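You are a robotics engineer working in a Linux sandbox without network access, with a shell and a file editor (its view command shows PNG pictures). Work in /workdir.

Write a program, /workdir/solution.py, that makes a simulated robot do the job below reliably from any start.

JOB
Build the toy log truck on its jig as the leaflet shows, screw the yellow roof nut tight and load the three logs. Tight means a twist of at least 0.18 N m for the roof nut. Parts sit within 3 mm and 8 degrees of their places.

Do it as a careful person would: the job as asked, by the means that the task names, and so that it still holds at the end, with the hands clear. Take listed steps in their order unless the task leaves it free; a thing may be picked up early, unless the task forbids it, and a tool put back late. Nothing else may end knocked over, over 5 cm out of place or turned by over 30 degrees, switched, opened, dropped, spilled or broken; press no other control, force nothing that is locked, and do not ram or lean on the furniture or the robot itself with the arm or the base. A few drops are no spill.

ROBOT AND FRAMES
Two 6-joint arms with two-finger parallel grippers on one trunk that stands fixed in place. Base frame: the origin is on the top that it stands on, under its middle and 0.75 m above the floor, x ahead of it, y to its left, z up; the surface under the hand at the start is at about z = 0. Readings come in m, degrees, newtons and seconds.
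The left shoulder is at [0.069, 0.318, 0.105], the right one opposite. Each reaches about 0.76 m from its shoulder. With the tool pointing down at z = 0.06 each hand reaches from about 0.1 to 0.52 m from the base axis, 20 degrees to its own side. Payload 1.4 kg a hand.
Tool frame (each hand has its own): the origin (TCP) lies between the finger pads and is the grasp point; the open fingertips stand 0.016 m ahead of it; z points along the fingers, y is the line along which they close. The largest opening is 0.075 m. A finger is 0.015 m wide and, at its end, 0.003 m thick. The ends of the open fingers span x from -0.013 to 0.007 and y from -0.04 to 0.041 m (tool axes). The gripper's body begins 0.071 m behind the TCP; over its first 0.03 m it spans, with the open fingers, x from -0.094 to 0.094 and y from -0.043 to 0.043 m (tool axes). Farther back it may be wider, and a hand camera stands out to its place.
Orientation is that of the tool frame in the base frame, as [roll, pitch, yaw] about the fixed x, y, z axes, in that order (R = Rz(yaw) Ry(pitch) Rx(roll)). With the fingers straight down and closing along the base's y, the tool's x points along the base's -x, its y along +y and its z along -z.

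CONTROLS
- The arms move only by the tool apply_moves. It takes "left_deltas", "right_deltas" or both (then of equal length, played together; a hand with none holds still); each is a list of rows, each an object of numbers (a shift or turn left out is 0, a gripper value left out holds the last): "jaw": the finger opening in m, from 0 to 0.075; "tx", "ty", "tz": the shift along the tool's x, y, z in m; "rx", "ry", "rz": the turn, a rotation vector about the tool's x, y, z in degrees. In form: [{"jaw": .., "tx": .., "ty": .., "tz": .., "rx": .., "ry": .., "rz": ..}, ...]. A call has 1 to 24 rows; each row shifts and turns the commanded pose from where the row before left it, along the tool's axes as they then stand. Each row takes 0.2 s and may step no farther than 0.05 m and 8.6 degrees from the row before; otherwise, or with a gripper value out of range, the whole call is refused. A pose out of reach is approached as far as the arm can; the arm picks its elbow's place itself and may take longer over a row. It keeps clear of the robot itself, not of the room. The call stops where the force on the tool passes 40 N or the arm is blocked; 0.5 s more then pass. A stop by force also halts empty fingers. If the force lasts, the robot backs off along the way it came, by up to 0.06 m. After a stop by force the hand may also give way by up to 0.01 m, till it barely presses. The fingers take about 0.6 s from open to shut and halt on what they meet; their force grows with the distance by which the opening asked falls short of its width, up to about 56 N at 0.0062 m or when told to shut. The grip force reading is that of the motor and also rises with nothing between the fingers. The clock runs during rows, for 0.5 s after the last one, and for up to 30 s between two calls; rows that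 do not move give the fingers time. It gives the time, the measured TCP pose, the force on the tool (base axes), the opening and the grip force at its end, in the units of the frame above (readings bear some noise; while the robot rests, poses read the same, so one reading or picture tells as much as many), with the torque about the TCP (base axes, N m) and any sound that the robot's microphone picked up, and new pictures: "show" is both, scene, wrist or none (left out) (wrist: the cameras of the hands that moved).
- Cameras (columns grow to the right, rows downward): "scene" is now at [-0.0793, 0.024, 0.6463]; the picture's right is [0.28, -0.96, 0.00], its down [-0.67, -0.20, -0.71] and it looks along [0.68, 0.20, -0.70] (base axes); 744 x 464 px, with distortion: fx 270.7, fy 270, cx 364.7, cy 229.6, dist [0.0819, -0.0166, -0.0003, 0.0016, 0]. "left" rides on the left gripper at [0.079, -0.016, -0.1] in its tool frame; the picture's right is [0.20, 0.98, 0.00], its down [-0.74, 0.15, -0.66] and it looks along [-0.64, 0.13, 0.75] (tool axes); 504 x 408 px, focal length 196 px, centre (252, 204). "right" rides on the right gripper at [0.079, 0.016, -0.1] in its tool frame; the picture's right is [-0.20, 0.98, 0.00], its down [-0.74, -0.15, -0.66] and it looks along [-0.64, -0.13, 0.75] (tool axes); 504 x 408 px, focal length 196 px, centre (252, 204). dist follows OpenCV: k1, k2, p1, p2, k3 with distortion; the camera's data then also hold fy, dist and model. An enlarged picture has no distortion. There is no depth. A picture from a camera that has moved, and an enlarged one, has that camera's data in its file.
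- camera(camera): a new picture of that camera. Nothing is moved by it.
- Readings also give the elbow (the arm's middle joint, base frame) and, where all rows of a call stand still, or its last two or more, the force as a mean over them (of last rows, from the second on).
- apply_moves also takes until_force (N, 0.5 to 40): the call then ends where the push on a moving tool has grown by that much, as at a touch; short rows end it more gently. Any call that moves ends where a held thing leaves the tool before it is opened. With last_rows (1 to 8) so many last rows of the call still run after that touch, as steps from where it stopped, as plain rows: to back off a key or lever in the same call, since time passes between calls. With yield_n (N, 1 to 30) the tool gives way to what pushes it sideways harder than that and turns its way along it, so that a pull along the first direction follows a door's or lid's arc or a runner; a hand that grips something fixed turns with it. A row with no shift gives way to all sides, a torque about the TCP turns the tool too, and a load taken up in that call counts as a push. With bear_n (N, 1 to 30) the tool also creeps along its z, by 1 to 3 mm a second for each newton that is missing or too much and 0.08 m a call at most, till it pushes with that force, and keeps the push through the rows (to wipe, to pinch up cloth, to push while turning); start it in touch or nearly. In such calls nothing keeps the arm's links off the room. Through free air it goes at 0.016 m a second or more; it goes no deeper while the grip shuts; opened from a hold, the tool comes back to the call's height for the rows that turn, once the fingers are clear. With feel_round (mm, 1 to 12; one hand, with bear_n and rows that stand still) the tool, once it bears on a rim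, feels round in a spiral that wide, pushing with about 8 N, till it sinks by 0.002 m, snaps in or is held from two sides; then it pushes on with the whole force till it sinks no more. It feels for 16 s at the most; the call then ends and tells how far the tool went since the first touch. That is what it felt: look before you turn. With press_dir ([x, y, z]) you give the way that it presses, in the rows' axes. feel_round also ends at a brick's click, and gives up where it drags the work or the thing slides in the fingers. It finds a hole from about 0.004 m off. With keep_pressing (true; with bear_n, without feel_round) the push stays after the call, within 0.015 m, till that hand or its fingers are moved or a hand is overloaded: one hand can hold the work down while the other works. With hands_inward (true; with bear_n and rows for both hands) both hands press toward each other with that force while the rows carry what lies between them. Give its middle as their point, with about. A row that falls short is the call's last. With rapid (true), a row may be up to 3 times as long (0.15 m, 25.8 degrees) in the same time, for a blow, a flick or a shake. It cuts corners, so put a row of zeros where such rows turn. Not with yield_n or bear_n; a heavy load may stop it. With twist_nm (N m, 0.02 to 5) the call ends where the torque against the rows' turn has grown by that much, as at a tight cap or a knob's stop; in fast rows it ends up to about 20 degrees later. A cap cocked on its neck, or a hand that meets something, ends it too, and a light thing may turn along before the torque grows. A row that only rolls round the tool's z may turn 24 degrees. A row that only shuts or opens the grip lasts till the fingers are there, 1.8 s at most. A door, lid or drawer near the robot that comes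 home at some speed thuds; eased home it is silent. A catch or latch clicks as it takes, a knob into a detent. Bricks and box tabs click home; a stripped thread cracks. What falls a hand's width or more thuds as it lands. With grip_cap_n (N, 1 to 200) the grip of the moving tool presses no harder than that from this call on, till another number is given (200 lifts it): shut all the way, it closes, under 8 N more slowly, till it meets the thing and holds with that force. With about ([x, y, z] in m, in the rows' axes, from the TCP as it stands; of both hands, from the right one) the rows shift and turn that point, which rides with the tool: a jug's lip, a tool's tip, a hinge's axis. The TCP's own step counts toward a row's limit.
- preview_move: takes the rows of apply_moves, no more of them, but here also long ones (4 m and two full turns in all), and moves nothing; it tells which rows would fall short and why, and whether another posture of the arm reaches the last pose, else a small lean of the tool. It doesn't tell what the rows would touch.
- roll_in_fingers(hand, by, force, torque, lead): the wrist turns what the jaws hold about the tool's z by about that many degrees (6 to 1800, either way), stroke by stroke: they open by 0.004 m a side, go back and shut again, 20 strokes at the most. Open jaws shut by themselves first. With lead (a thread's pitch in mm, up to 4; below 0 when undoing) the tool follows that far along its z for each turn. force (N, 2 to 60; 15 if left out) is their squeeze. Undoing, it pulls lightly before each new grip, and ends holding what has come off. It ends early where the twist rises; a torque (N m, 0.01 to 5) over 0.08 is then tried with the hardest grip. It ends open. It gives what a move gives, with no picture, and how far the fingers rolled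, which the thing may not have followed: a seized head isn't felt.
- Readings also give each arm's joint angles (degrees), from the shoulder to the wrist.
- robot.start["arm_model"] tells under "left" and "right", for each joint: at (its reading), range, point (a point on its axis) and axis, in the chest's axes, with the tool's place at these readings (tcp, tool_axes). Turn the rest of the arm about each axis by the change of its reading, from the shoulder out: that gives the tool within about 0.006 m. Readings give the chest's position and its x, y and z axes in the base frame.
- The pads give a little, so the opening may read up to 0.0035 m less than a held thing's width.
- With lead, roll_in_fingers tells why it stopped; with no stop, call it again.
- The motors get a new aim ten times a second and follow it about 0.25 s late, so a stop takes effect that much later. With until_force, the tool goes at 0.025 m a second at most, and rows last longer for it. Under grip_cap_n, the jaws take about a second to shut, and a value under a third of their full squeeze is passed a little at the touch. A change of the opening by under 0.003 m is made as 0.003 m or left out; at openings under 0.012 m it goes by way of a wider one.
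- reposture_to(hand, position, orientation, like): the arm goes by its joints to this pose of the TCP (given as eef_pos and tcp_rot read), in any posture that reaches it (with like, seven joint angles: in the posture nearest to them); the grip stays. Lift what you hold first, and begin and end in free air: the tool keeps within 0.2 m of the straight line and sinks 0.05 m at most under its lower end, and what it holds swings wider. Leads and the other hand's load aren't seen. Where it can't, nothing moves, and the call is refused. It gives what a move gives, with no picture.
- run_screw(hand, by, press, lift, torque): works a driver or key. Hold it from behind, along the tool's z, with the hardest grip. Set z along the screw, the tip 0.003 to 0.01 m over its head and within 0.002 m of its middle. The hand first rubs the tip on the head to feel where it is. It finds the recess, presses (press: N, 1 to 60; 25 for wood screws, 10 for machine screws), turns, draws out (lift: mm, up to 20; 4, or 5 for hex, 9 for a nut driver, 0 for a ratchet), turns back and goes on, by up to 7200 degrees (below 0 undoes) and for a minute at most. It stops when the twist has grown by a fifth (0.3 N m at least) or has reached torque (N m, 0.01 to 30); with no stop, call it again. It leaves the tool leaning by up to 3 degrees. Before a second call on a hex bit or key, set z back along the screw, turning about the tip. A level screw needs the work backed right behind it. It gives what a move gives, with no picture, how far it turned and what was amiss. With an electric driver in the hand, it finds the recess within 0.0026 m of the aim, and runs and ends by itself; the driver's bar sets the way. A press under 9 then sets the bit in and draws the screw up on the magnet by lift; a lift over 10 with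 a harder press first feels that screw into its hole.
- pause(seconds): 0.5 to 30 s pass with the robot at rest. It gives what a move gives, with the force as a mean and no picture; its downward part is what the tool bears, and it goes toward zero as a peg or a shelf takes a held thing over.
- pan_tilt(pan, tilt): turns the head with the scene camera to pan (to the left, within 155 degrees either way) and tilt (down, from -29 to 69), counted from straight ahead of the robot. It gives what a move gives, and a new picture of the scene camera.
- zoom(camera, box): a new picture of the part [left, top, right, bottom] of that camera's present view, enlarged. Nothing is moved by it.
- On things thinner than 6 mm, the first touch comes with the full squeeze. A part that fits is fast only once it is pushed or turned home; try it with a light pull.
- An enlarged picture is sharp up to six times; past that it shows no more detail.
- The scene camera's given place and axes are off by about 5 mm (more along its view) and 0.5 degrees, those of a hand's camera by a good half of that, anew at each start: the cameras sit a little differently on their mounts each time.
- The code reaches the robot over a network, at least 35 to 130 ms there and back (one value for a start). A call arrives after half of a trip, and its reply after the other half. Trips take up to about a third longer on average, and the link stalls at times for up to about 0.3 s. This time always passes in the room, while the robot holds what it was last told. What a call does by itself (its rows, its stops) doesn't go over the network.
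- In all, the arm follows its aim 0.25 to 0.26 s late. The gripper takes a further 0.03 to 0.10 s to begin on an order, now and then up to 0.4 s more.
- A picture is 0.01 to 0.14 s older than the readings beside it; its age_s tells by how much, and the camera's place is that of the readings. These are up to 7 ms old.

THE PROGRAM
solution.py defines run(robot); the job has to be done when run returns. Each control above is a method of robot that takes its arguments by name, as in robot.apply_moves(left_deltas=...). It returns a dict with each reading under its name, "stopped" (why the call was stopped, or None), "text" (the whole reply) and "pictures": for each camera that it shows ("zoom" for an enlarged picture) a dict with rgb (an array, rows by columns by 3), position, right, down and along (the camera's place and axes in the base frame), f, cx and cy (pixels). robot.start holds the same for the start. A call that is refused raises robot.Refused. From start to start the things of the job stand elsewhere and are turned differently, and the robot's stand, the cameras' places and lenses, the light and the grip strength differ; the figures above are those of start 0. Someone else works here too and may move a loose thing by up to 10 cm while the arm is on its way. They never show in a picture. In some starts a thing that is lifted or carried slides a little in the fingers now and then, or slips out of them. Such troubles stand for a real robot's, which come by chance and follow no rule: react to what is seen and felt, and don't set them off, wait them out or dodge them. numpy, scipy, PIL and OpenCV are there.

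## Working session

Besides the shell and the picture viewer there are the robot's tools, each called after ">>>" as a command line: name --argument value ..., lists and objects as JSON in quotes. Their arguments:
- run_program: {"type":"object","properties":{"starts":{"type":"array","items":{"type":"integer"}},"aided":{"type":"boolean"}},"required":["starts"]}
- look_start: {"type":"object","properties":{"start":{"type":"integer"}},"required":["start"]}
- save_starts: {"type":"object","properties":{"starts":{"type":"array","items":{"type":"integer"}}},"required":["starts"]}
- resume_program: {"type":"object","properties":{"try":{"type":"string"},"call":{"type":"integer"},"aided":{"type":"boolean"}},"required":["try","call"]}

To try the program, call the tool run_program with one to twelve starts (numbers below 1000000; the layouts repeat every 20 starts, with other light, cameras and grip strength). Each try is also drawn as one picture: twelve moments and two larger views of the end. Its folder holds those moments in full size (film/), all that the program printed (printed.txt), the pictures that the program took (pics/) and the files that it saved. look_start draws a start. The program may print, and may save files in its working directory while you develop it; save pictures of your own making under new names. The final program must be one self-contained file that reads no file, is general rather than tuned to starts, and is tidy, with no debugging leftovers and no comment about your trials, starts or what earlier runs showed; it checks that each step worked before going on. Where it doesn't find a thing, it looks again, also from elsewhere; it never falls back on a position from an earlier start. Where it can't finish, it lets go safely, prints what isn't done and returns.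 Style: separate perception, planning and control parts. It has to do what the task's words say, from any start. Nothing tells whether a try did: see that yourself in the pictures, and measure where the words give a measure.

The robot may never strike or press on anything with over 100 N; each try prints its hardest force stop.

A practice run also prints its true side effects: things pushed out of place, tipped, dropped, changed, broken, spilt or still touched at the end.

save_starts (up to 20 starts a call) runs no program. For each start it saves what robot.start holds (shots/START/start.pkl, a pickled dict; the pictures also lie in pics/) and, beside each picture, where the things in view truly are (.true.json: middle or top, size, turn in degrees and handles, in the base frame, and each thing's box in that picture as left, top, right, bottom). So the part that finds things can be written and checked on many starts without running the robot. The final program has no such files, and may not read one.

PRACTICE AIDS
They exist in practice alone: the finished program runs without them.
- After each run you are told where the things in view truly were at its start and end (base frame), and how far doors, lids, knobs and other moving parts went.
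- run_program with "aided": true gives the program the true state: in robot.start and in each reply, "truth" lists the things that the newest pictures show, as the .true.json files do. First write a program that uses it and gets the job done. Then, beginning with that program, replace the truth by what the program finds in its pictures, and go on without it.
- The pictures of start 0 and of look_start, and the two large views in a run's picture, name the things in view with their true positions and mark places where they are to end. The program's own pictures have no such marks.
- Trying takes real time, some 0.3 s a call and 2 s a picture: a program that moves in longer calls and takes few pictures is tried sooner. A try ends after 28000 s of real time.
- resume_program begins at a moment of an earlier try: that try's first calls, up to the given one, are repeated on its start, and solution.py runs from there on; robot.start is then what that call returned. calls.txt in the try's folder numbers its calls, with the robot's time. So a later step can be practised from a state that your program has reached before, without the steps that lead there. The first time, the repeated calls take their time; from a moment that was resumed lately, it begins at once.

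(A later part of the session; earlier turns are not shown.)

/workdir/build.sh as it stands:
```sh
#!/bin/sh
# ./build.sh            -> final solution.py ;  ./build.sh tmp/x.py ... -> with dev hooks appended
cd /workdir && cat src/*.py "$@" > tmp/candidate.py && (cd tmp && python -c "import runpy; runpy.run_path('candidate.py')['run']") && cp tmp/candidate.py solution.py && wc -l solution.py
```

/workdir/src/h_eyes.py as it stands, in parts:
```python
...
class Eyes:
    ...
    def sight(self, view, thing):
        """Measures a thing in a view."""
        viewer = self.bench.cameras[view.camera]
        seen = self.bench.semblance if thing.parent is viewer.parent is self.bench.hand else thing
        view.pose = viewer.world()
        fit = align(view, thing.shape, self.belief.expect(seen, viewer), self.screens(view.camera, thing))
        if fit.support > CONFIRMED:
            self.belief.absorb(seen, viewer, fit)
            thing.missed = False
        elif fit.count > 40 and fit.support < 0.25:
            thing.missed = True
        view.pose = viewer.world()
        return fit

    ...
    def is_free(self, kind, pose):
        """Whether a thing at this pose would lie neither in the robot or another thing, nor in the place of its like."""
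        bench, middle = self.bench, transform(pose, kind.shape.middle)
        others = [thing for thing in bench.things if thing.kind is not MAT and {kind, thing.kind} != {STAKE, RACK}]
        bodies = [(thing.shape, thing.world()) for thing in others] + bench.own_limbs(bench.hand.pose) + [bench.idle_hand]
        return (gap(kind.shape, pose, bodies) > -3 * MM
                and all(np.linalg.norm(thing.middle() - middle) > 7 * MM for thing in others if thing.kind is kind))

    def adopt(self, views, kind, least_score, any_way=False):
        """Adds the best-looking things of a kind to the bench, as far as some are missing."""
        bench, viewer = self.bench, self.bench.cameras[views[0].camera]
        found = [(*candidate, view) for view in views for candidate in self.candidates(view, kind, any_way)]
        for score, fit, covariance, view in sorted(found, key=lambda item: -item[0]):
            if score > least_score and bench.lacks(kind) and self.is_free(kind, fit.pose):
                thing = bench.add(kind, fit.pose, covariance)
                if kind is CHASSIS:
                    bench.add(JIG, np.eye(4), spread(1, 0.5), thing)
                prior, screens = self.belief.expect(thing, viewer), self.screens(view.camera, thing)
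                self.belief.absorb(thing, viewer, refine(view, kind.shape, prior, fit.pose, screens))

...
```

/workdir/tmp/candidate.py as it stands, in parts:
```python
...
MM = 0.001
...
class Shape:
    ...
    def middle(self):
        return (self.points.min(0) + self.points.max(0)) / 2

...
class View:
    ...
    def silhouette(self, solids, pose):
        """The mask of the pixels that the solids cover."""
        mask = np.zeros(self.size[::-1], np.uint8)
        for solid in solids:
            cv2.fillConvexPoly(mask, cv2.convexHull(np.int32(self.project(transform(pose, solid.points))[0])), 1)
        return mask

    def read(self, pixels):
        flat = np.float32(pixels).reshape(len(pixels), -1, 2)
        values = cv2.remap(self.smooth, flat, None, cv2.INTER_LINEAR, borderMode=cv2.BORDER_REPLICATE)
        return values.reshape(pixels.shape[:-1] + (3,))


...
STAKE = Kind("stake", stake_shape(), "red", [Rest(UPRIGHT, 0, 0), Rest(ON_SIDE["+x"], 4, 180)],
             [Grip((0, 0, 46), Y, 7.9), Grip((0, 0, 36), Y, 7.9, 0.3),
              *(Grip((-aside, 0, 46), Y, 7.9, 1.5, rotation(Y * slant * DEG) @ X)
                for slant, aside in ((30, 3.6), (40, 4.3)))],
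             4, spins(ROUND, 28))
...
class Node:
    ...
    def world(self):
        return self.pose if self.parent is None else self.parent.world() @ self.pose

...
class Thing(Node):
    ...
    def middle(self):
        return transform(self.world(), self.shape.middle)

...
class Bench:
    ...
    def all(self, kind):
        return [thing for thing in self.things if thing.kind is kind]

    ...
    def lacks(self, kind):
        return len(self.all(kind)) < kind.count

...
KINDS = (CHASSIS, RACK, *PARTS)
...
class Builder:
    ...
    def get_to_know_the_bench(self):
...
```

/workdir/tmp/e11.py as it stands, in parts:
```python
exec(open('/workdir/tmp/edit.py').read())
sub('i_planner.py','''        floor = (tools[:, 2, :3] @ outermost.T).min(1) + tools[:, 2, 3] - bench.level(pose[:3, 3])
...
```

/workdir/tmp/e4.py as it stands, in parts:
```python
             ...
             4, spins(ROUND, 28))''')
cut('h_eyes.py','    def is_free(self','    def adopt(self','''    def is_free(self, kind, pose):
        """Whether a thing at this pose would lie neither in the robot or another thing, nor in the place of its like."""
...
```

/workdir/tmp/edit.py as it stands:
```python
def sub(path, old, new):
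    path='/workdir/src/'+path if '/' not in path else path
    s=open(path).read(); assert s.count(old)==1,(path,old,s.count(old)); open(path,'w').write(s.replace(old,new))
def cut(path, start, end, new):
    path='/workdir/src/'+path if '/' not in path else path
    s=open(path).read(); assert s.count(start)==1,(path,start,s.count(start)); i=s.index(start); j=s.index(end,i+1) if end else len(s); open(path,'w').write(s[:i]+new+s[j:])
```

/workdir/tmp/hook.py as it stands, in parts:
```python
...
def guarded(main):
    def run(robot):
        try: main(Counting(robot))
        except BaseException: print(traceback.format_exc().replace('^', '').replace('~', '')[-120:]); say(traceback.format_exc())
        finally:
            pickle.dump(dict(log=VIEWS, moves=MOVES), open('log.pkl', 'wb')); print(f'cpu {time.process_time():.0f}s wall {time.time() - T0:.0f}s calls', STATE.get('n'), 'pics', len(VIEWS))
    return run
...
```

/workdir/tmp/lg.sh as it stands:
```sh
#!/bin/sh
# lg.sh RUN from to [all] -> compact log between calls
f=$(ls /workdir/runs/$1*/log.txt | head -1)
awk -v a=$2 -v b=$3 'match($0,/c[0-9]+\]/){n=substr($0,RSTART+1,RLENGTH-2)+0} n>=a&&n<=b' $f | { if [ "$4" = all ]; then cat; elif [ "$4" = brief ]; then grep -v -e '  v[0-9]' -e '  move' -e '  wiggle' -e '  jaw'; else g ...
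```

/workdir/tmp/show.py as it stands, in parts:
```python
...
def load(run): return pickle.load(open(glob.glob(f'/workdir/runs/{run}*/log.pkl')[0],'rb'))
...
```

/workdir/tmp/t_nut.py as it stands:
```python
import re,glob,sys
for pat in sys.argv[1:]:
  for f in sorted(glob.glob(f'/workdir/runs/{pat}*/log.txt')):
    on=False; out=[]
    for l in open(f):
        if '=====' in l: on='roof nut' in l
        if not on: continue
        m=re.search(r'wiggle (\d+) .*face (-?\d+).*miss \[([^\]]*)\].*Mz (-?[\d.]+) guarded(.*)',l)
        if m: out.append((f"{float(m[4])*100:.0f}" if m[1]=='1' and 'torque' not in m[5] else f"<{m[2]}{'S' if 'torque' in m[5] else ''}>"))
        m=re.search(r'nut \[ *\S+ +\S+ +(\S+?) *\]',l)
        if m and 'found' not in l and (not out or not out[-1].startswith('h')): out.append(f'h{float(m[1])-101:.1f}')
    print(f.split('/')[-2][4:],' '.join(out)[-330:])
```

>>> run_program --starts '[141,143,144,145,146,148,150,152,153,155,157,159]'

```text
start 141: the program ran to its end; ended at 1098 s after 945 calls; force stops 0; side effects: none; picture: runs/042_start141/film.png
truly, at the start (base frame, m): wheel set middle [0.262, 0.529, 0.035], turned -90.0 degrees; wheel set middle [0.262, 0.614, 0.035], turned -90.0 degrees; wheel set middle [0.262, 0.699, 0.035], turned -90.0 degrees; truck deck middle [0.37, 0.661, 0.019], turned 87.0 degrees; truck cab middle [0.441, 0.37, 0.043], turned -1.0 degrees; truck hood middle [0.486, 0.44, 0.025], turned -5.0 degrees; cab roof middle [0.492, 0.645, 0.019], turned -11.0 degrees; exhaust stack middle [0.462, 0.129, 0.033], turned 177.0 degrees; load stake middle [0.247, 0.08, 0.039], turned -90.0 degrees; load stake middle [0.297, 0.08, 0.039], turned -90.0 degrees; load stake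 middle [0.347, 0.08, 0.039], turned -90.0 degrees; load stake middle [0.397, 0.08, 0.039], turned -90.0 degrees; toy log middle [0.267, -0.032, 0.02], turned -151.0 degrees; toy log middle [0.337, -0.032, 0.02], turned -150.0 degrees; toy log middle [0.407, -0.032, 0.02], turned -148.0 degrees; roof nut middle [0.271, 0.184, 0.022], turned -90.0 degrees
truly, at the end (base frame, m): wheel set middle [0.346, 0.425, 0.036], turned -92.0 degrees; wheel set middle [0.344, 0.365, 0.036], turned -92.0 degrees; wheel set middle [0.341, 0.24, 0.036], turned 88.0 degrees; truck deck middle [0.343, 0.331, 0.051], turned -92.0 degrees; truck cab middle [0.341, 0.29, 0.091], turned -2.0 degrees; truck hood middle [0.339, 0.232, 0.073], turned -92.0 degrees; cab roof middle [0.341, 0.29, 0.118], turned -92.0 degrees; exhaust stack middle [0.339, 0.24, 0.097], turned 123.0 degrees; load stake middle [0.367, 0.351, 0.074], turned -51.0 degrees; load stake middle [0.32, 0.353, 0.074], turned -42.0 degrees; load stake middle [0.37, 0.435, 0.074], turned -36.0 degrees; load stake middle [0.322, 0.437, 0.074], turned -23.0 degrees; toy log middle [0.334, 0.394, 0.068], turned -2.0 degrees; toy log middle [0.345, 0.393, 0.083], turned 178.0 degrees; roof nut middle [0.342, 0.29, 0.137], turned -30.0 degrees; truck chassis middle [0.343, 0.332, 0.08], turned -92.0 degrees
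The truck is built, its roof nut is tight and the logs are loaded.
cpu 213s wall 2058s calls 945 pics 496

start 143: the program ran to its end; ended at 1059 s after 915 calls; force stops 0; side effects: none; picture: runs/042_start143/film.png
truly, at the start (base frame, m): wheel set middle [0.262, 0.529, 0.035], turned -90.0 degrees; wheel set middle [0.262, 0.614, 0.035], turned -90.0 degrees; wheel set middle [0.262, 0.699, 0.035], turned -90.0 degrees; truck deck middle [0.377, 0.631, 0.019], turned -90.0 degrees; truck cab middle [0.422, 0.456, 0.043], turned -102.0 degrees; truck hood middle [0.476, 0.378, 0.025], turned 12.0 degrees; cab roof middle [0.472, 0.732, 0.019], turned -90.0 degrees; exhaust stack middle [0.458, 0.208, 0.033], turned -110.0 degrees; load stake middle [0.247, 0.08, 0.039], turned -90.0 degrees; load stake middle [0.297, 0.08, 0.039], turned -90.0 degrees; load stake middle [0.347, 0.08, 0.039], turned -90.0 degrees; load stake middle [0.397, 0.08, 0.039], turned -90.0 degrees; toy log middle [0.267, -0.032, 0.02], turned -150.0 degrees; toy log middle [0.337, -0.032, 0.02], turned -149.0 degrees; toy log middle [0.407, -0.032, 0.02], turned -147.0 degrees; roof nut middle [0.163, 0.07, 0.016], turned -40.0 degrees
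truly, at the end (base frame, m): wheel set middle [0.346, 0.425, 0.036], turned -91.0 degrees; wheel set middle [0.344, 0.365, 0.036], turned -92.0 degrees; wheel set middle [0.34, 0.241, 0.036], turned 88.0 degrees; truck deck middle [0.343, 0.331, 0.051], turned -92.0 degrees; truck cab middle [0.342, 0.29, 0.091], turned -93.0 degrees; truck hood middle [0.34, 0.233, 0.073], turned -92.0 degrees; cab roof middle [0.342, 0.29, 0.118], turned 177.0 degrees; exhaust stack middle [0.34, 0.241, 0.097], turned -172.0 degrees; load stake middle [0.367, 0.351, 0.074], turned -34.0 degrees; load stake middle [0.321, 0.353, 0.074], turned -42.0 degrees; load stake middle [0.369, 0.435, 0.074], turned -33.0 degrees; load stake middle [0.323, 0.437, 0.074], turned -31.0 degrees; toy log middle [0.335, 0.393, 0.068], turned -1.0 degrees; toy log middle [0.345, 0.394, 0.083], turned -6.0 degrees; roof nut middle [0.342, 0.29, 0.137], turned 88.0 degrees; truck chassis middle [0.343, 0.332, 0.08], turned -92.0 degrees
The truck is built, its roof nut is tight and the logs are loaded.
cpu 215s wall 2024s calls 915 pics 474

start 144: the program ran to its end; ended at 1106 s after 1028 calls; force stops 0; side effects: none; picture: runs/042_start144/film.png
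truly, at the start (base frame, m): wheel set middle [0.262, 0.529, 0.035], turned -90.0 degrees; wheel set middle [0.262, 0.614, 0.035], turned -90.0 degrees; wheel set middle [0.262, 0.699, 0.035], turned -90.0 degrees; truck deck middle [0.377, 0.631, 0.019], turned -90.0 degrees; truck cab middle [0.423, 0.441, 0.043], turned -114.0 degrees; truck hood middle [0.472, 0.631, 0.025], turned -90.0 degrees; cab roof middle [0.486, 0.716, 0.019], turned 95.0 degrees; exhaust stack middle [0.453, -0.052, 0.033], turned 109.0 degrees; load stake middle [0.247, 0.08, 0.039], turned -90.0 degrees; load stake middle [0.297, 0.08, 0.039], turned -90.0 degrees; load stake middle [0.347, 0.08, 0.039], turned -90.0 degrees; load stake middle [0.397, 0.08, 0.039], turned -90.0 degrees; toy log middle [0.267, -0.032, 0.02], turned -152.0 degrees; toy log middle [0.337, -0.032, 0.02], turned -151.0 degrees; toy log middle [0.407, -0.032, 0.02], turned -150.0 degrees; roof nut middle [0.236, 0.3, 0.022], turned 167.0 degrees
truly, at the end (base frame, m): wheel set middle [0.345, 0.425, 0.036], turned -92.0 degrees; wheel set middle [0.343, 0.365, 0.036], turned -92.0 degrees; wheel set middle [0.34, 0.24, 0.036], turned 88.0 degrees; truck deck middle [0.343, 0.331, 0.051], turned -92.0 degrees; truck cab middle [0.341, 0.289, 0.091], turned -91.0 degrees; truck hood middle [0.339, 0.232, 0.073], turned -91.0 degrees; cab roof middle [0.341, 0.289, 0.118], turned 88.0 degrees; exhaust stack middle [0.34, 0.24, 0.097], turned 147.0 degrees; load stake middle [0.367, 0.351, 0.074], turned -51.0 degrees; load stake middle [0.32, 0.353, 0.074], turned -58.0 degrees; load stake middle [0.369, 0.435, 0.074], turned -33.0 degrees; load stake middle [0.323, 0.437, 0.074], turned -24.0 degrees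; toy log middle [0.335, 0.394, 0.068], turned -2.0 degrees; toy log middle [0.345, 0.395, 0.083], turned 3.0 degrees; roof nut middle [0.342, 0.29, 0.137], turned 106.0 degrees; truck chassis middle [0.343, 0.332, 0.08], turned -92.0 degrees
c475 STRAIGHTEN 5.4
The truck is built, its roof nut is tight and the logs are loaded.
cpu 243s wall 2118s calls 1028 pics 547

start 145: the program ran to its end; ended at 1049 s after 962 calls; force stops 0; side effects: none; picture: runs/042_start145/film.png
truly, at the start (base frame, m): wheel set middle [0.262, 0.529, 0.035], turned -90.0 degrees; wheel set middle [0.262, 0.614, 0.035], turned -90.0 degrees; wheel set middle [0.262, 0.699, 0.035], turned -90.0 degrees; truck deck middle [0.377, 0.631, 0.019], turned -90.0 degrees; truck cab middle [0.493, 0.369, 0.043], turned 12.0 degrees; truck hood middle [0.491, 0.614, 0.025], turned 81.0 degrees; cab roof middle [0.472, 0.732, 0.019], turned -90.0 degrees; exhaust stack middle [0.514, 0.281, 0.033], turned 117.0 degrees; load stake middle [0.247, 0.08, 0.039], turned -90.0 degrees; load stake middle [0.297, 0.08, 0.039], turned -90.0 degrees; load stake middle [0.347, 0.08, 0.039], turned -90.0 degrees; load stake middle [0.397, 0.08, 0.039], turned -90.0 degrees; toy log middle [0.267, -0.032, 0.02], turned -157.0 degrees; toy log middle [0.337, -0.032, 0.02], turned -157.0 degrees; toy log middle [0.407, -0.032, 0.02], turned -156.0 degrees; roof nut middle [0.279, 0.451, 0.022], turned 78.0 degrees
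truly, at the end (base frame, m): wheel set middle [0.346, 0.425, 0.036], turned -92.0 degrees; wheel set middle [0.344, 0.365, 0.036], turned -92.0 degrees; wheel set middle [0.341, 0.24, 0.036], turned 88.0 degrees; truck deck middle [0.343, 0.331, 0.051], turned -92.0 degrees; truck cab middle [0.341, 0.29, 0.091], turned -3.0 degrees; truck hood middle [0.34, 0.232, 0.073], turned -92.0 degrees; cab roof middle [0.341, 0.29, 0.118], turned 177.0 degrees; exhaust stack middle [0.34, 0.24, 0.097], turned 42.0 degrees; load stake middle [0.366, 0.351, 0.074], turned -52.0 degrees; load stake middle [0.321, 0.352, 0.074], turned -52.0 degrees; load stake middle [0.369, 0.435, 0.074], turned -34.0 degrees; load stake middle [0.323, 0.436, 0.074], turned -23.0 degrees; toy log middle [0.335, 0.393, 0.068], turned -1.0 degrees; toy log middle [0.345, 0.394, 0.083], turned 179.0 degrees; roof nut middle [0.342, 0.29, 0.137], turned -96.0 degrees; truck chassis middle [0.343, 0.332, 0.08], turned -92.0 degrees
The truck is built, its roof nut is tight and the logs are loaded.
cpu 223s wall 2025s calls 962 pics 506

start 146: the program ran to its end; ended at 1037 s after 957 calls; force stops 0; side effects: none; picture: runs/042_start146/film.png
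truly, at the start (base frame, m): wheel set middle [0.262, 0.529, 0.035], turned -90.0 degrees; wheel set middle [0.262, 0.614, 0.035], turned -90.0 degrees; wheel set middle [0.262, 0.699, 0.035], turned -90.0 degrees; truck deck middle [0.377, 0.631, 0.019], turned -90.0 degrees; truck cab middle [0.46, 0.345, 0.043], turned -111.0 degrees; truck hood middle [0.472, 0.631, 0.025], turned -90.0 degrees; cab roof middle [0.472, 0.732, 0.019], turned -90.0 degrees; exhaust stack middle [0.448, -0.049, 0.033], turned 25.0 degrees; load stake middle [0.247, 0.08, 0.039], turned -90.0 degrees; load stake middle [0.297, 0.08, 0.039], turned -90.0 degrees; load stake middle [0.347, 0.08, 0.039], turned -90.0 degrees; load stake middle [0.397, 0.08, 0.039], turned -90.0 degrees; toy log middle [0.267, -0.032, 0.02], turned -160.0 degrees; toy log middle [0.337, -0.032, 0.02], turned -160.0 degrees; toy log middle [0.407, -0.032, 0.02], turned -159.0 degrees; roof nut middle [0.19, -0.028, 0.022], turned 110.0 degrees
truly, at the end (base frame, m): wheel set middle [0.343, 0.426, 0.036], turned -91.0 degrees; wheel set middle [0.341, 0.366, 0.036], turned -91.0 degrees; wheel set middle [0.341, 0.24, 0.036], turned 89.0 degrees; truck deck middle [0.342, 0.331, 0.051], turned -91.0 degrees; truck cab middle [0.341, 0.29, 0.091], turned 179.0 degrees; truck hood middle [0.341, 0.233, 0.073], turned -91.0 degrees; cab roof middle [0.341, 0.29, 0.118], turned 179.0 degrees; exhaust stack middle [0.341, 0.241, 0.097], turned 62.0 degrees; load stake middle [0.365, 0.352, 0.074], turned 2.0 degrees; load stake middle [0.318, 0.353, 0.074], turned -54.0 degrees; load stake middle [0.366, 0.436, 0.074], turned -21.0 degrees; load stake middle [0.32, 0.436, 0.074], turned -35.0 degrees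; toy log middle [0.332, 0.395, 0.068], turned -1.0 degrees; toy log middle [0.342, 0.394, 0.083], turned 179.0 degrees; roof nut middle [0.341, 0.291, 0.137], turned 169.0 degrees; truck chassis middle [0.342, 0.333, 0.08], turned -91.0 degrees
c387 roof nut: the roof nut lies otherwise than it seemed
The truck is built, its roof nut is tight and the logs are loaded.
cpu 234s wall 1997s calls 957 pics 515

start 148: the program ran to its end; ended at 1081 s after 988 calls; force stops 0; side effects: none; picture: runs/042_start148/film.png
truly, at the start (base frame, m): wheel set middle [0.262, 0.529, 0.035], turned -90.0 degrees; wheel set middle [0.262, 0.614, 0.035], turned -90.0 degrees; wheel set middle [0.262, 0.699, 0.035], turned -90.0 degrees; truck deck middle [0.381, 0.714, 0.019], turned 97.0 degrees; truck cab middle [0.427, 0.503, 0.043], turned 157.0 degrees; truck hood middle [0.472, 0.631, 0.025], turned -90.0 degrees; cab roof middle [0.472, 0.732, 0.019], turned -90.0 degrees; exhaust stack middle [0.485, 0.053, 0.033], turned 94.0 degrees; load stake middle [0.247, 0.08, 0.039], turned -90.0 degrees; load stake middle [0.297, 0.08, 0.039], turned -90.0 degrees; load stake middle [0.347, 0.08, 0.039], turned -90.0 degrees; load stake middle [0.397, 0.08, 0.039], turned -90.0 degrees; toy log middle [0.267, -0.032, 0.02], turned -146.0 degrees; toy log middle [0.337, -0.032, 0.02], turned -146.0 degrees; toy log middle [0.407, -0.032, 0.02], turned -144.0 degrees; roof nut middle [0.217, 0.367, 0.022], turned -109.0 degrees
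truly, at the end (base frame, m): wheel set middle [0.347, 0.425, 0.036], turned -93.0 degrees; wheel set middle [0.345, 0.365, 0.036], turned -92.0 degrees; wheel set middle [0.34, 0.24, 0.036], turned 88.0 degrees; truck deck middle [0.344, 0.331, 0.051], turned -93.0 degrees; truck cab middle [0.342, 0.291, 0.091], turned -3.0 degrees; truck hood middle [0.34, 0.232, 0.073], turned -93.0 degrees; cab roof middle [0.342, 0.291, 0.118], turned 178.0 degrees; exhaust stack middle [0.341, 0.241, 0.097], turned -98.0 degrees; load stake middle [0.367, 0.351, 0.074], turned -38.0 degrees; load stake middle [0.321, 0.353, 0.074], turned -42.0 degrees; load stake middle [0.371, 0.435, 0.074], turned -82.0 degrees; load stake middle [0.325, 0.437, 0.074], turned 53.0 degrees; toy log middle [0.336, 0.393, 0.068], turned -3.0 degrees; toy log middle [0.346, 0.393, 0.083], turned 177.0 degrees; roof nut middle [0.342, 0.29, 0.137], turned 178.0 degrees; truck chassis middle [0.343, 0.332, 0.08], turned -92.0 degrees
The truck is built, its roof nut is tight and the logs are loaded.
cpu 239s wall 2126s calls 988 pics 517

start 150: the program ran to its end; ended at 1089 s after 995 calls; force stops 0; side effects: none; picture: runs/042_start150/film.png
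truly, at the start (base frame, m): wheel set middle [0.262, 0.529, 0.035], turned -90.0 degrees; wheel set middle [0.262, 0.614, 0.035], turned -90.0 degrees; wheel set middle [0.262, 0.699, 0.035], turned -90.0 degrees; truck deck middle [0.377, 0.631, 0.019], turned -90.0 degrees; truck cab middle [0.492, 0.503, 0.043], turned -108.0 degrees; truck hood middle [0.472, 0.631, 0.025], turned -90.0 degrees; cab roof middle [0.472, 0.732, 0.019], turned -90.0 degrees; exhaust stack middle [0.501, 0.308, 0.033], turned -134.0 degrees; load stake middle [0.247, 0.08, 0.039], turned -90.0 degrees; load stake middle [0.297, 0.08, 0.039], turned -90.0 degrees; load stake middle [0.347, 0.08, 0.039], turned -90.0 degrees; load stake middle [0.397, 0.08, 0.039], turned -90.0 degrees; toy log middle [0.267, -0.032, 0.02], turned -157.0 degrees; toy log middle [0.337, -0.032, 0.02], turned -157.0 degrees; toy log middle [0.407, -0.032, 0.02], turned -156.0 degrees; roof nut middle [0.24, 0.317, 0.022], turned -40.0 degrees
truly, at the end (base frame, m): wheel set middle [0.346, 0.425, 0.036], turned -92.0 degrees; wheel set middle [0.343, 0.365, 0.036], turned -92.0 degrees; wheel set middle [0.34, 0.24, 0.036], turned 88.0 degrees; truck deck middle [0.343, 0.331, 0.051], turned -92.0 degrees; truck cab middle [0.341, 0.289, 0.091], turned 177.0 degrees; truck hood middle [0.339, 0.232, 0.073], turned -91.0 degrees; cab roof middle [0.341, 0.289, 0.118], turned 177.0 degrees; exhaust stack middle [0.34, 0.24, 0.097], turned 49.0 degrees; load stake middle [0.366, 0.351, 0.074], turned -31.0 degrees; load stake middle [0.319, 0.353, 0.074], turned -43.0 degrees; load stake middle [0.369, 0.435, 0.074], turned -25.0 degrees; load stake middle [0.322, 0.436, 0.074], turned -36.0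 degrees; toy log middle [0.335, 0.394, 0.068], turned -2.0 degrees; toy log middle [0.344, 0.393, 0.083], turned 177.0 degrees; roof nut middle [0.342, 0.29, 0.137], turned -95.0 degrees; truck chassis middle [0.343, 0.332, 0.08], turned -92.0 degrees
c250 hood: the arm was stopped (stopped in row 3 (left hand): the held thing left the tool; the commanded pose is now the measured one)
c261 hood: the hood lies otherwise than it seemed
c273 hood: the fingers met something on their way to the hood
The truck is built, its roof nut is tight and the logs are loaded.
cpu 229s wall 2091s calls 995 pics 520

start 152: the program ran to its end; ended at 1111 s after 1021 calls; force stops 0; side effects: none; picture: runs/042_start152/film.png
truly, at the start (base frame, m): wheel set middle [0.262, 0.529, 0.035], turned -90.0 degrees; wheel set middle [0.262, 0.614, 0.035], turned -90.0 degrees; wheel set middle [0.262, 0.699, 0.035], turned -90.0 degrees; truck deck middle [0.377, 0.631, 0.019], turned -90.0 degrees; truck cab middle [0.425, 0.346, 0.043], turned -44.0 degrees; truck hood middle [0.45, 0.432, 0.025], turned 171.0 degrees; cab roof middle [0.462, 0.623, 0.019], turned 169.0 degrees; exhaust stack middle [0.549, 0.243, 0.008], turned 90.0 degrees; load stake middle [0.247, 0.08, 0.039], turned -90.0 degrees; load stake middle [0.297, 0.08, 0.039], turned -90.0 degrees; load stake middle [0.347, 0.08, 0.039], turned -90.0 degrees; load stake middle [0.397, 0.08, 0.039], turned -90.0 degrees; toy log middle [0.267, -0.032, 0.02], turned -148.0 degrees; toy log middle [0.337, -0.032, 0.02], turned -147.0 degrees; toy log middle [0.407, -0.032, 0.02], turned -144.0 degrees; roof nut middle [0.244, 0.36, 0.022], turned -108.0 degrees
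truly, at the end (base frame, m): wheel set middle [0.346, 0.425, 0.036], turned -92.0 degrees; wheel set middle [0.344, 0.365, 0.036], turned -92.0 degrees; wheel set middle [0.34, 0.24, 0.036], turned 88.0 degrees; truck deck middle [0.343, 0.331, 0.051], turned -92.0 degrees; truck cab middle [0.341, 0.29, 0.091], turned -3.0 degrees; truck hood middle [0.339, 0.232, 0.073], turned -90.0 degrees; cab roof middle [0.341, 0.29, 0.118], turned 87.0 degrees; exhaust stack middle [0.339, 0.24, 0.097], turned 92.0 degrees; load stake middle [0.324, 0.437, 0.074], turned -51.0 degrees; load stake middle [0.367, 0.351, 0.074], turned -53.0 degrees; load stake middle [0.32, 0.353, 0.074], turned -2.0 degrees; load stake middle [0.37, 0.435, 0.074], turned -76.0 degrees; toy log middle [0.335, 0.393, 0.068], turned -2.0 degrees; toy log middle [0.345, 0.395, 0.083], turned 5.0 degrees; roof nut middle [0.342, 0.29, 0.137], turned -141.0 degrees; truck chassis middle [0.343, 0.332, 0.08], turned -92.0 degrees
c778 stake 4: the stake lies otherwise than it seemed
c789 stake 4: the stake lies otherwise than it seemed
c796 stake 4: the stake lies otherwise than it seemed
The truck is built, its roof nut is tight and the logs are loaded.
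cpu 255s wall 2117s calls 1021 pics 537

start 153: the program ran to its end; ended at 1110 s after 974 calls; force stops 0; side effects: none; picture: runs/042_start153/film.png
truly, at the start (base frame, m): wheel set middle [0.262, 0.529, 0.035], turned -90.0 degrees; wheel set middle [0.262, 0.614, 0.035], turned -90.0 degrees; wheel set middle [0.262, 0.699, 0.035], turned -90.0 degrees; truck deck middle [0.377, 0.631, 0.019], turned -90.0 degrees; truck cab middle [0.474, 0.433, 0.043], turned -56.0 degrees; truck hood middle [0.464, 0.557, 0.025], turned -151.0 degrees; cab roof middle [0.472, 0.732, 0.019], turned -90.0 degrees; exhaust stack middle [0.523, 0.069, 0.033], turned 126.0 degrees; load stake middle [0.247, 0.08, 0.039], turned -90.0 degrees; load stake middle [0.297, 0.08, 0.039], turned -90.0 degrees; load stake middle [0.347, 0.08, 0.039], turned -90.0 degrees; load stake middle [0.397, 0.08, 0.039], turned -90.0 degrees; toy log middle [0.267, -0.032, 0.02], turned -155.0 degrees; toy log middle [0.337, -0.032, 0.02], turned -155.0 degrees; toy log middle [0.407, -0.032, 0.02], turned -153.0 degrees; roof nut middle [0.16, 0.217, 0.011], turned 82.0 degrees
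truly, at the end (base frame, m): wheel set middle [0.346, 0.425, 0.036], turned -92.0 degrees; wheel set middle [0.344, 0.365, 0.036], turned -92.0 degrees; wheel set middle [0.34, 0.24, 0.036], turned 88.0 degrees; truck deck middle [0.343, 0.331, 0.051], turned -92.0 degrees; truck cab middle [0.341, 0.29, 0.091], turned -92.0 degrees; truck hood middle [0.339, 0.232, 0.073], turned -90.0 degrees; cab roof middle [0.341, 0.29, 0.118], turned 178.0 degrees; exhaust stack middle [0.339, 0.24, 0.097], turned 169.0 degrees; load stake middle [0.323, 0.437, 0.074], turned -51.0 degrees; load stake middle [0.367, 0.352, 0.074], turned -42.0 degrees; load stake middle [0.321, 0.353, 0.074], turned 4.0 degrees; load stake middle [0.37, 0.435, 0.074], turned -79.0 degrees; toy log middle [0.335, 0.395, 0.068], turned -2.0 degrees; toy log middle [0.345, 0.395, 0.083], turned 178.0 degrees; roof nut middle [0.342, 0.29, 0.137], turned 57.0 degrees; truck chassis middle [0.343, 0.332, 0.08], turned -92.0 degrees
c759 stake 4: the stake lies otherwise than it seemed
c766 stake 4: the stake lies otherwise than it seemed
The truck is built, its roof nut is tight and the logs are loaded.
cpu 249s wall 2127s calls 974 pics 523

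start 155: the program ran to its end; ended at 1091 s after 994 calls; force stops 0; side effects: none; picture: runs/042_start155/film.png
truly, at the start (base frame, m): wheel set middle [0.262, 0.529, 0.035], turned -90.0 degrees; wheel set middle [0.262, 0.614, 0.035], turned -90.0 degrees; wheel set middle [0.262, 0.699, 0.035], turned -90.0 degrees; truck deck middle [0.377, 0.631, 0.019], turned -90.0 degrees; truck cab middle [0.423, 0.446, 0.043], turned 121.0 degrees; truck hood middle [0.473, 0.604, 0.025], turned -11.0 degrees; cab roof middle [0.472, 0.732, 0.019], turned -90.0 degrees; exhaust stack middle [0.535, 0.167, 0.022], turned -67.0 degrees; load stake middle [0.247, 0.08, 0.039], turned -90.0 degrees; load stake middle [0.297, 0.08, 0.039], turned -90.0 degrees; load stake middle [0.347, 0.08, 0.039], turned -90.0 degrees; load stake middle [0.397, 0.08, 0.039], turned -90.0 degrees; toy log middle [0.267, -0.032, 0.02], turned -140.0 degrees; toy log middle [0.337, -0.032, 0.02], turned -139.0 degrees; toy log middle [0.407, -0.032, 0.02], turned -137.0 degrees; roof nut middle [0.179, 0.439, 0.022], turned 164.0 degrees
truly, at the end (base frame, m): wheel set middle [0.346, 0.425, 0.036], turned -92.0 degrees; wheel set middle [0.344, 0.365, 0.036], turned -92.0 degrees; wheel set middle [0.339, 0.24, 0.036], turned 88.0 degrees; truck deck middle [0.343, 0.331, 0.051], turned -92.0 degrees; truck cab middle [0.342, 0.29, 0.091], turned -2.0 degrees; truck hood middle [0.34, 0.233, 0.073], turned -92.0 degrees; cab roof middle [0.341, 0.29, 0.118], turned 177.0 degrees; exhaust stack middle [0.341, 0.241, 0.097], turned -57.0 degrees; load stake middle [0.367, 0.351, 0.074], turned -6.0 degrees; load stake middle [0.32, 0.353, 0.074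], turned -53.0 degrees; load stake middle [0.37, 0.435, 0.074], turned -32.0 degrees; load stake middle [0.323, 0.437, 0.074], turned -23.0 degrees; toy log middle [0.335, 0.394, 0.068], turned -2.0 degrees; toy log middle [0.345, 0.394, 0.083], turned 179.0 degrees; roof nut middle [0.342, 0.29, 0.137], turned 89.0 degrees; truck chassis middle [0.343, 0.332, 0.08], turned -92.0 degrees
c610 exhaust stack: the exhaust stack lies otherwise than it seemed
The truck is built, its roof nut is tight and the logs are loaded.
cpu 261s wall 2144s calls 994 pics 532

start 157: the program ran to its end; ended at 1077 s after 955 calls; force stops 0; side effects: none; picture: runs/042_start157/film.png
truly, at the start (base frame, m): wheel set middle [0.262, 0.529, 0.035], turned -90.0 degrees; wheel set middle [0.262, 0.614, 0.035], turned -90.0 degrees; wheel set middle [0.262, 0.699, 0.035], turned -90.0 degrees; truck deck middle [0.386, 0.684, 0.019], turned 92.0 degrees; truck cab middle [0.485, 0.324, 0.043], turned -2.0 degrees; truck hood middle [0.45, 0.424, 0.025], turned 87.0 degrees; cab roof middle [0.489, 0.651, 0.019], turned 26.0 degrees; exhaust stack middle [0.532, 0.24, 0.022], turned -173.0 degrees; load stake middle [0.247, 0.08, 0.039], turned -90.0 degrees; load stake middle [0.297, 0.08, 0.039], turned -90.0 degrees; load stake middle [0.347, 0.08, 0.039], turned -90.0 degrees; load stake middle [0.397, 0.08, 0.039], turned -90.0 degrees; toy log middle [0.267, -0.032, 0.02], turned -158.0 degrees; toy log middle [0.337, -0.032, 0.02], turned -158.0 degrees; toy log middle [0.407, -0.032, 0.02], turned -157.0 degrees; roof nut middle [0.312, 0.158, 0.022], turned 98.0 degrees
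truly, at the end (base frame, m): wheel set middle [0.346, 0.425, 0.036], turned -92.0 degrees; wheel set middle [0.345, 0.365, 0.036], turned -92.0 degrees; wheel set middle [0.341, 0.24, 0.036], turned 88.0 degrees; truck deck middle [0.344, 0.331, 0.051], turned -92.0 degrees; truck cab middle [0.341, 0.291, 0.091], turned -92.0 degrees; truck hood middle [0.339, 0.232, 0.073], turned -92.0 degrees; cab roof middle [0.341, 0.29, 0.118], turned -2.0 degrees; exhaust stack middle [0.34, 0.24, 0.097], turned 158.0 degrees; load stake middle [0.369, 0.352, 0.074], turned -58.0 degrees; load stake middle [0.322, 0.353, 0.074], turned -33.0 degrees; load stake middle [0.371, 0.436, 0.074], turned -34.0 degrees; load stake middle [0.325, 0.437, 0.074], turned -25.0 degrees; toy log middle [0.337, 0.395, 0.068], turned -2.0 degrees; toy log middle [0.347, 0.395, 0.083], turned 177.0 degrees; roof nut middle [0.342, 0.29, 0.137], turned 145.0 degrees; truck chassis middle [0.343, 0.332, 0.08], turned -92.0 degrees
c589 exhaust stack: the exhaust stack lies otherwise than it seemed
The truck is built, its roof nut is tight and the logs are loaded.
cpu 247s wall 2045s calls 955 pics 499

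start 159: the program ran to its end; ended at 1079 s after 966 calls; force stops 0; side effects: none; picture: runs/042_start159/film.png
truly, at the start (base frame, m): wheel set middle [0.262, 0.529, 0.035], turned -90.0 degrees; wheel set middle [0.262, 0.614, 0.035], turned -90.0 degrees; wheel set middle [0.262, 0.699, 0.035], turned -90.0 degrees; truck deck middle [0.377, 0.631, 0.019], turned -90.0 degrees; truck cab middle [0.488, 0.611, 0.043], turned -23.0 degrees; truck hood middle [0.481, 0.338, 0.025], turned -172.0 degrees; cab roof middle [0.471, 0.709, 0.019], turned -20.0 degrees; exhaust stack middle [0.442, 0.046, 0.033], turned -90.0 degrees; load stake middle [0.247, 0.08, 0.039], turned -90.0 degrees; load stake middle [0.297, 0.08, 0.039], turned -90.0 degrees; load stake middle [0.347, 0.08, 0.039], turned -90.0 degrees; load stake middle [0.397, 0.08, 0.039], turned -90.0 degrees; toy log middle [0.267, -0.032, 0.02], turned -153.0 degrees; toy log middle [0.337, -0.032, 0.02], turned -153.0 degrees; toy log middle [0.407, -0.032, 0.02], turned -152.0 degrees; roof nut middle [0.258, 0.173, 0.022], turned 149.0 degrees
truly, at the end (base frame, m): wheel set middle [0.346, 0.425, 0.036], turned -92.0 degrees; wheel set middle [0.343, 0.365, 0.036], turned -92.0 degrees; wheel set middle [0.341, 0.24, 0.036], turned 88.0 degrees; truck deck middle [0.343, 0.331, 0.051], turned -92.0 degrees; truck cab middle [0.341, 0.29, 0.091], turned -93.0 degrees; truck hood middle [0.34, 0.232, 0.073], turned -92.0 degrees; cab roof middle [0.341, 0.29, 0.118], turned -93.0 degrees; exhaust stack middle [0.34, 0.24, 0.097], turned 79.0 degrees; load stake middle [0.367, 0.351, 0.074], turned -13.0 degrees; load stake middle [0.321, 0.352, 0.074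], turned 9.0 degrees; load stake middle [0.369, 0.435, 0.074], turned -32.0 degrees; load stake middle [0.324, 0.436, 0.074], turned -33.0 degrees; toy log middle [0.336, 0.393, 0.068], turned -2.0 degrees; toy log middle [0.346, 0.394, 0.083], turned -180.0 degrees; roof nut middle [0.342, 0.29, 0.137], turned 152.0 degrees; truck chassis middle [0.343, 0.332, 0.08], turned -92.0 degrees
c328 roof: the roof lies otherwise than it seemed
The truck is built, its roof nut is tight and the logs are loaded.
cpu 248s wall 2101s calls 966 pics 516
```

```bash
cd /workdir; python tmp/t_nut.py 042_ | sed -E 's/^(start[0-9]+).*(.{62})$/\1 \2/'; grep -h 'log .*yaw' runs/042_start152/log.txt | tail -3 | cut -c15-; W=120 sh tmp/lg.sh 042_start152 764 806 brief | grep -v -e seat -e gate; W=140 sh tmp/lg.sh 042_start150 250 284 brief | grep -v -e seat -e gate
```

```text
start141 .7 <-123> h2.0 <-123> h1.3 <-123> h0.5 <-84S> h0.1 26 29 34 43
start143 <-106> h1.5 <-105> h0.9 <-106> h0.3 <53S> h-0.1 12 26 27 38 43
start144  <-88> h1.2 <-88> h0.6 <-88> h0.0 <5S> h-0.0 4 0 2 31 35 23 42
start145 02> h1.5 <-101> h0.9 <-105> h0.3 <-8S> h-0.3 13 14 23 32 35 47
start146 2> h1.8 <-106> h1.1 <-105> h0.3 <-13S> h-0.0 17 20 28 36 37 48
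start148 8> h1.3 <-117> h0.6 <-117> h-0.0 <86S> h-0.4 15 22 29 34 38 40
start150 06> h2.4 <-106> h1.8 <-105> h1.0 <-106> h0.4 <-66S> h0.1 21 45
start152 102> h1.3 <-102> h0.9 <-102> h0.1 <-8S> h0.0 13 19 26 35 36 42
start153 98> h1.3 <-102> h0.8 <-102> h0.2 <10S> h-0.0 13 18 25 31 36 44
start155 <-109> h1.5 <-109> h0.9 <-109> h0.2 <84S> h-0.1 19 21 30 36 57
start157 .9 <-94> h1.1 <-94> h0.4 <8S> h0.2 10 5 2 15 21 25 37 36 37 50
start159 .7 <-102> h0.2 <-6S> h-0.2 11 23 29 31 39 25 15 -1 -5 20 39 47
     log [334.9 391.5  69.1] yaw -0.0 z-axis [-0.06 -1.   -0.02]
     log [353.2 392.4  67.9] yaw -21.9 z-axis [ 0.04  1.   -0.  ]
     log [344.5 393.4  83.2] yaw -99.2 z-axis [ 0.05  1.   -0.01]
c773] CHECK True stake 3 [0.1,0.1,0,0,0,0]
c773] ===== stake 4 cpu 188 wall 1686
c774] forget stake [403. 70. 40.] False
c774] examine scene True yaw -179
c774] plan (403,69,60) face -39 lean 8 -> (323,435,93) face 28 lean 10 direct w 8 cost 0.0
c778] forget stake [392. 79. 38.] True
c778] examine left False yaw 1
c778] MISHAP in take the stake lies otherwise than it seemed
c778] RECOVER True
c780] ===== stake 4 cpu 191 wall 1700
c784] found stake [399. 459. 39.] [-0. -0. 1.]
c785] examine scene True yaw -0
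c785] plan (399,459,59) face 40 lean 10 -> (323,435,93) face 28 lean 10 direct w 8 cost 0.0
c789] JUMP [-12.0,-5.9,-2.2,1.0,-1.0,0.2]
c789] examine left True yaw -0
c789] MISHAP in take the stake lies otherwise than it seemed
c789] RECOVER True
c791] ===== stake 4 cpu 196 wall 1723
c792] JUMP [10.8,4.9,3.5,-0.9,1.1,-0.1]
c792] examine scene True yaw -0
c792] plan (398,458,60) face 90 lean 10 -> (323,435,93) face 28 lean 10 direct w 8 cost 0.0
c796] forget stake [398. 458. 40.] True
c796] examine left False yaw -0
c796] MISHAP in take the stake lies otherwise than it seemed
c796] RECOVER 0
c798] ===== stake 4 cpu 200 wall 1738
c802] found stake [243. 78. 39.] [-0. -0. 1.]
c803] examine scene True yaw 179
c803] plan (244,79,59) face -51 lean 0 -> (323,435,93) face -12 lean 0 direct w 8 cost 0.0
c250] BLOCKED stopped in row 3 (left hand): the held thing left the tool; the commanded pose is now the measured one left joints allow a tur
chest position: [-0.0001,-0.0001,0.105]
chest axes: [[1.0,0,0.0],[0,1.0,0],[0,0.0,1.0]]
head pan,tilt: [33.3,50.4]
stopped in row 3 (left hand): the held thing left the tool; the commanded pose is now the measured one
c250] MISHAP in follow the arm was stopped (stopped in row 3 (left hand): the held thing left the tool; the commanded pose is now the measur
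c250] RECOVER True
c252] forget hood [471. 634. 62.] True
c252] ===== hood cpu 89 wall 635
c256] found hood [470. 632. 26.] [-0. 0. 1.]
c257] examine scene True yaw 90
c257] plan (466,631,32) face -0 lean 24 -> (463,185,32) face -60 lean 24 STOP w 58 cost 0.6
c261] examine left True yaw -90
c261] MISHAP in take the hood lies otherwise than it seemed
c261] RECOVER True
c263] ===== hood cpu 96 wall 660
c264] examine scene True yaw -90
c264] plan (465,631,32) face 0 lean 36 -> (336,235,79) face -0 lean 36 direct w 58 cost 0.6
c267] examine left True yaw -90
c273] MISHAP in take the fingers met something on their way to the hood
c273] RECOVER 0
c275] ===== hood cpu 98 wall 673
c276] examine scene True yaw -90
c276] plan (465,632,31) face 0 lean 36 -> (336,235,79) face -0 lean 36 direct w 58 cost 0.6
c279] examine left True yaw -90
```

```bash
cd /workdir && for s in 152 153; do grep -E '(found|forget) stake|===== stake' runs/042_start$s/log.txt | sed -E 's/^\[ *[0-9.]+ //; s/ +/ /g; s/ cpu.*//' | tr '\n' ';' | cut -c1-1100; echo; echo; done; python - <<'E'
import pickle,numpy as np
for s in (152,153):
    L=pickle.load(open(f'/workdir/runs/042_start{s}/log.pkl','rb'))['log']
    print(s,[(v['i'],v['call'],v['camera'][0],round(s,2),n) for v in L for k,s,n,*_ in v['fits'] if k=='stake' and s<0.25 and n>40])
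E
```

```text
c11] found stake rack [344. 77. 17.] [-0. 0. 1.];c11] found stake [293. 77. 39.] [-0. 0. 1.];c11] found stake [343. 77. 39.] [-0. -0. 1.];c11] found stake [401. 77. 39.] [ 0. -0. 1.];c11] found stake [392. 76. 39.] [-0. -0. 1.];c643] ===== stake 1;c681] ===== stake 2;c725] ===== stake 3;c725] forget stake [402. 78. 39.] True;c729] found stake [402. 78. 39.] [0. 0. 1.];c773] ===== stake 4;c774] forget stake [403. 70. 40.] False;c778] forget stake [392. 79. 38.] True;c780] ===== stake 4;c784] found stake [399. 459. 39.] [-0. -0. 1.];c791] ===== stake 4;c796] forget stake [398. 458. 40.] True;c798] ===== stake 4;c802] found stake [243. 78. 39.] [-0. -0. 1.];


c11] found stake rack [348. 74. 17.] [-0. -0. 1.];c11] found stake [346. 74. 39.] [-0. 0. 1.];c11] found stake [404. 74. 39.] [ 0. -0. 1.];c11] found stake [396. 73. 39.] [-0. -0. 1.];c11] found stake [296. 74. 39.] [-0. -0. 1.];c615] ===== stake 1;c658] ===== stake 2;c697] ===== stake 3;c750] ===== stake 4;c750] forget stake [404. 76. 39.] True;c754] found stake [400. 457. 39.] [ 0. -0. 1.];c761] ===== stake 4;c766] forget stake [398. 455. 42.] True;c768] ===== stake 4;c772] found stake [245. 76. 39.] [-0. -0. 1.];


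152 [(353, 686, 'l', 0.07, 45), (403, 774, 's', 0.04, 51), (405, 778, 'l', 0.02, 89), (405, 778, 'l', 0.18, 86), (412, 789, 'l', 0.02, 83), (415, 796, 'l', 0.0, 112)]
153 [(373, 702, 'l', 0.09, 60), (407, 759, 'l', 0.02, 99), (410, 766, 'l', 0.0, 107), (509, 951, 'l', 0.21, 55), (512, 956, 'l', 0.19, 91)]
```

```bash
cd /workdir && python - <<'E'
exec(open('/workdir/tmp/edit.py').read())
sub('h_eyes.py','''    def adopt(self, views, kind, least_score, any_way=False):''','''    def is_new(self, view, kind, pose):
        """Whether most of what a thing at this pose covers in a view is not covered by a known thing of its kind."""
        own = view.silhouette(kind.shape.solids, pose) > 0
        known = [view.silhouette(kind.shape.solids, thing.world())[own] for thing in self.bench.all(kind)]
        return np.count_nonzero(np.any(known, 0)) < own.sum() / 2

    def adopt(self, views, kind, least_score, any_way=False):''')
sub('h_eyes.py','''            if score > least_score and bench.lacks(kind) and self.is_free(kind, fit.pose):
''','''            view.pose = viewer.world()
            if score > least_score and bench.lacks(kind) and self.is_free(kind, fit.pose) and self.is_new(view, kind, fit.pose):
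''')
E
sed -n '/def adopt/,/def examine/p' src/h_eyes.py; W=150 sh tmp/lg.sh 042_start150 264 290 | grep -e move -e jaw -e MISHAP -e taken| head -24; python tmp/show.py 042_start150 3 0.6 $(grep -E ' c(270|271|272|279)\] +v[0-9]+' runs/042_start150/log.txt | sed -E 's/.* v([0-9]+) .*/\1/' | head -3)
```

```text
    def adopt(self, views, kind, least_score, any_way=False):
        """Adds the best-looking things of a kind to the bench, as far as some are missing."""
        bench, viewer = self.bench, self.bench.cameras[views[0].camera]
        found = [(*candidate, view) for view in views for candidate in self.candidates(view, kind, any_way)]
        for score, fit, covariance, view in sorted(found, key=lambda item: -item[0]):
            view.pose = viewer.world()
            if score > least_score and bench.lacks(kind) and self.is_free(kind, fit.pose) and self.is_new(view, kind, fit.pose):
                thing = bench.add(kind, fit.pose, covariance)
                if kind is CHASSIS:
                    bench.add(JIG, np.eye(4), spread(1, 0.5), thing)
                prior, screens = self.belief.expect(thing, viewer), self.screens(view.camera, thing)
                self.belief.absorb(thing, viewer, refine(view, kind.shape, prior, fit.pose, screens))

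    def examine(self, camera, thing):
c264] jaw 0.073 0.0728
c265] move 5 (465,631,70) face -0 lean 35 miss [0,0,2.0,0.1,-0.1,0.2] F [2.3,1.3,1.6] 
c268] move 1 (464,632,70) face 0 lean 35 miss [0.7,-0.1,1.2,0,-0.2,-0.1] F [-0.5,0.6,-1.5] 
c269] move 1 (465,632,59) face -0 lean 36 miss [-0.6,-0.7,-3.0,0,0.3,0.1] F [-0.7,-0.5,0.3] g 
c270] move 1 (466,633,46) face -0 lean 36 miss [-1.2,-1.3,-3.3,0.1,0.2,0.1] F [0.6,-1.2,1.2] g 
c272] move 1 (465,632,41) face 0 lean 36 miss [-0.6,-0.7,-2.2,0.2,0,-0.1] F [-0.6,-0.6,-0.6] g 
c273] move 1 (467,634,37) face -0 lean 36 miss [-2.1,-2.0,-6.0,-0.3,0.4,0] F [-1.1,0.4,0.1] g 
c273] MISHAP in take the fingers met something on their way to the hood
c274] jaw 0.075 0.0728
c275] move 4 (467,634,75) face 0 lean 36 miss [0,-0.6,2.0,0.5,-0.5,0] F [0.4,0.3,-1.7] 
c276] jaw 0.073 0.0728
c277] move 1 (466,633,72) face -0 lean 36 miss [-1.1,-1.5,-0.9,-0.1,0.2,0] F [1.8,2.1,-0.4] 
c280] move 1 (464,631,55) face 0 lean 36 miss [0.9,0.2,2.0,0.1,0.1,-0.1] F [2.3,2.4,0.3] g 
c281] move 1 (464,633,46) face -0 lean 36 miss [0.4,-1.1,-3.9,-0.4,0.3,-0.1] F [0.6,0,1.2] g 
c283] move 1 (464,632,43) face -0 lean 36 miss [0.8,-0.9,-3.4,-0.3,0.2,-0.2] F [-0.2,-1.2,0.8] g 
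c284] move 1 (465,632,36) face -0 lean 36 miss [-0.4,-0.1,-4.7,-0.4,0.3,-0.1] F [3.0,3.5,2.1] g 
c286] move 1 (464,632,34) face -0 lean 36 miss [0.8,-0.3,-2.6,-0.1,0.2,0] F [0.5,1.0,0.4] 
c287] move 1 (465,631,34) face -0 lean 36 miss [-0.1,0.1,-2.6,-0.2,0.4,0.2] F [-0.3,-0.3,0.7] 
c288] jaw 0 0.0576
c289] move 2 (464,631,70) face 0 lean 36 miss [1.4,0.9,3.8,0.3,-0.5,0] F [1.2,2.0,-0.9] 
c290] taken [2.2,-0.1,2.4,0.1,0,0.0]
```

View /workdir/tmp/m.png

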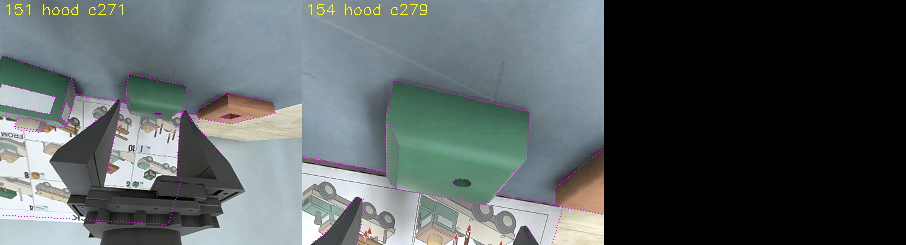

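```bash
cd /workdir && python - <<'E'
exec(open('/workdir/tmp/edit.py').read())
sub('h_eyes.py','''            view.pose = viewer.world()
            if score > least_score and bench.lacks(kind) and self.is_free(kind, fit.pose) and self.is_new(view, kind, fit.pose):
''','''            if score <= least_score or not bench.lacks(kind):
                return
            if self.is_free(kind, fit.pose) and self.is_new(view, kind, fit.pose):
''')
E
cat > tmp/x_survey.py <<'E'

def main(robot):
    b = Builder(robot); b.get_to_know_the_bench()
    print({k.name: len(b.bench.all(k)) for k in KINDS if len(b.bench.all(k)) != k.count}, [(t.middle() / MM).round().tolist() for t in b.bench.all(STAKE)])
run = guarded(main)
E
./build.sh tmp/hook.py tmp/x_survey.py
```

```text
2658 solution.py
```

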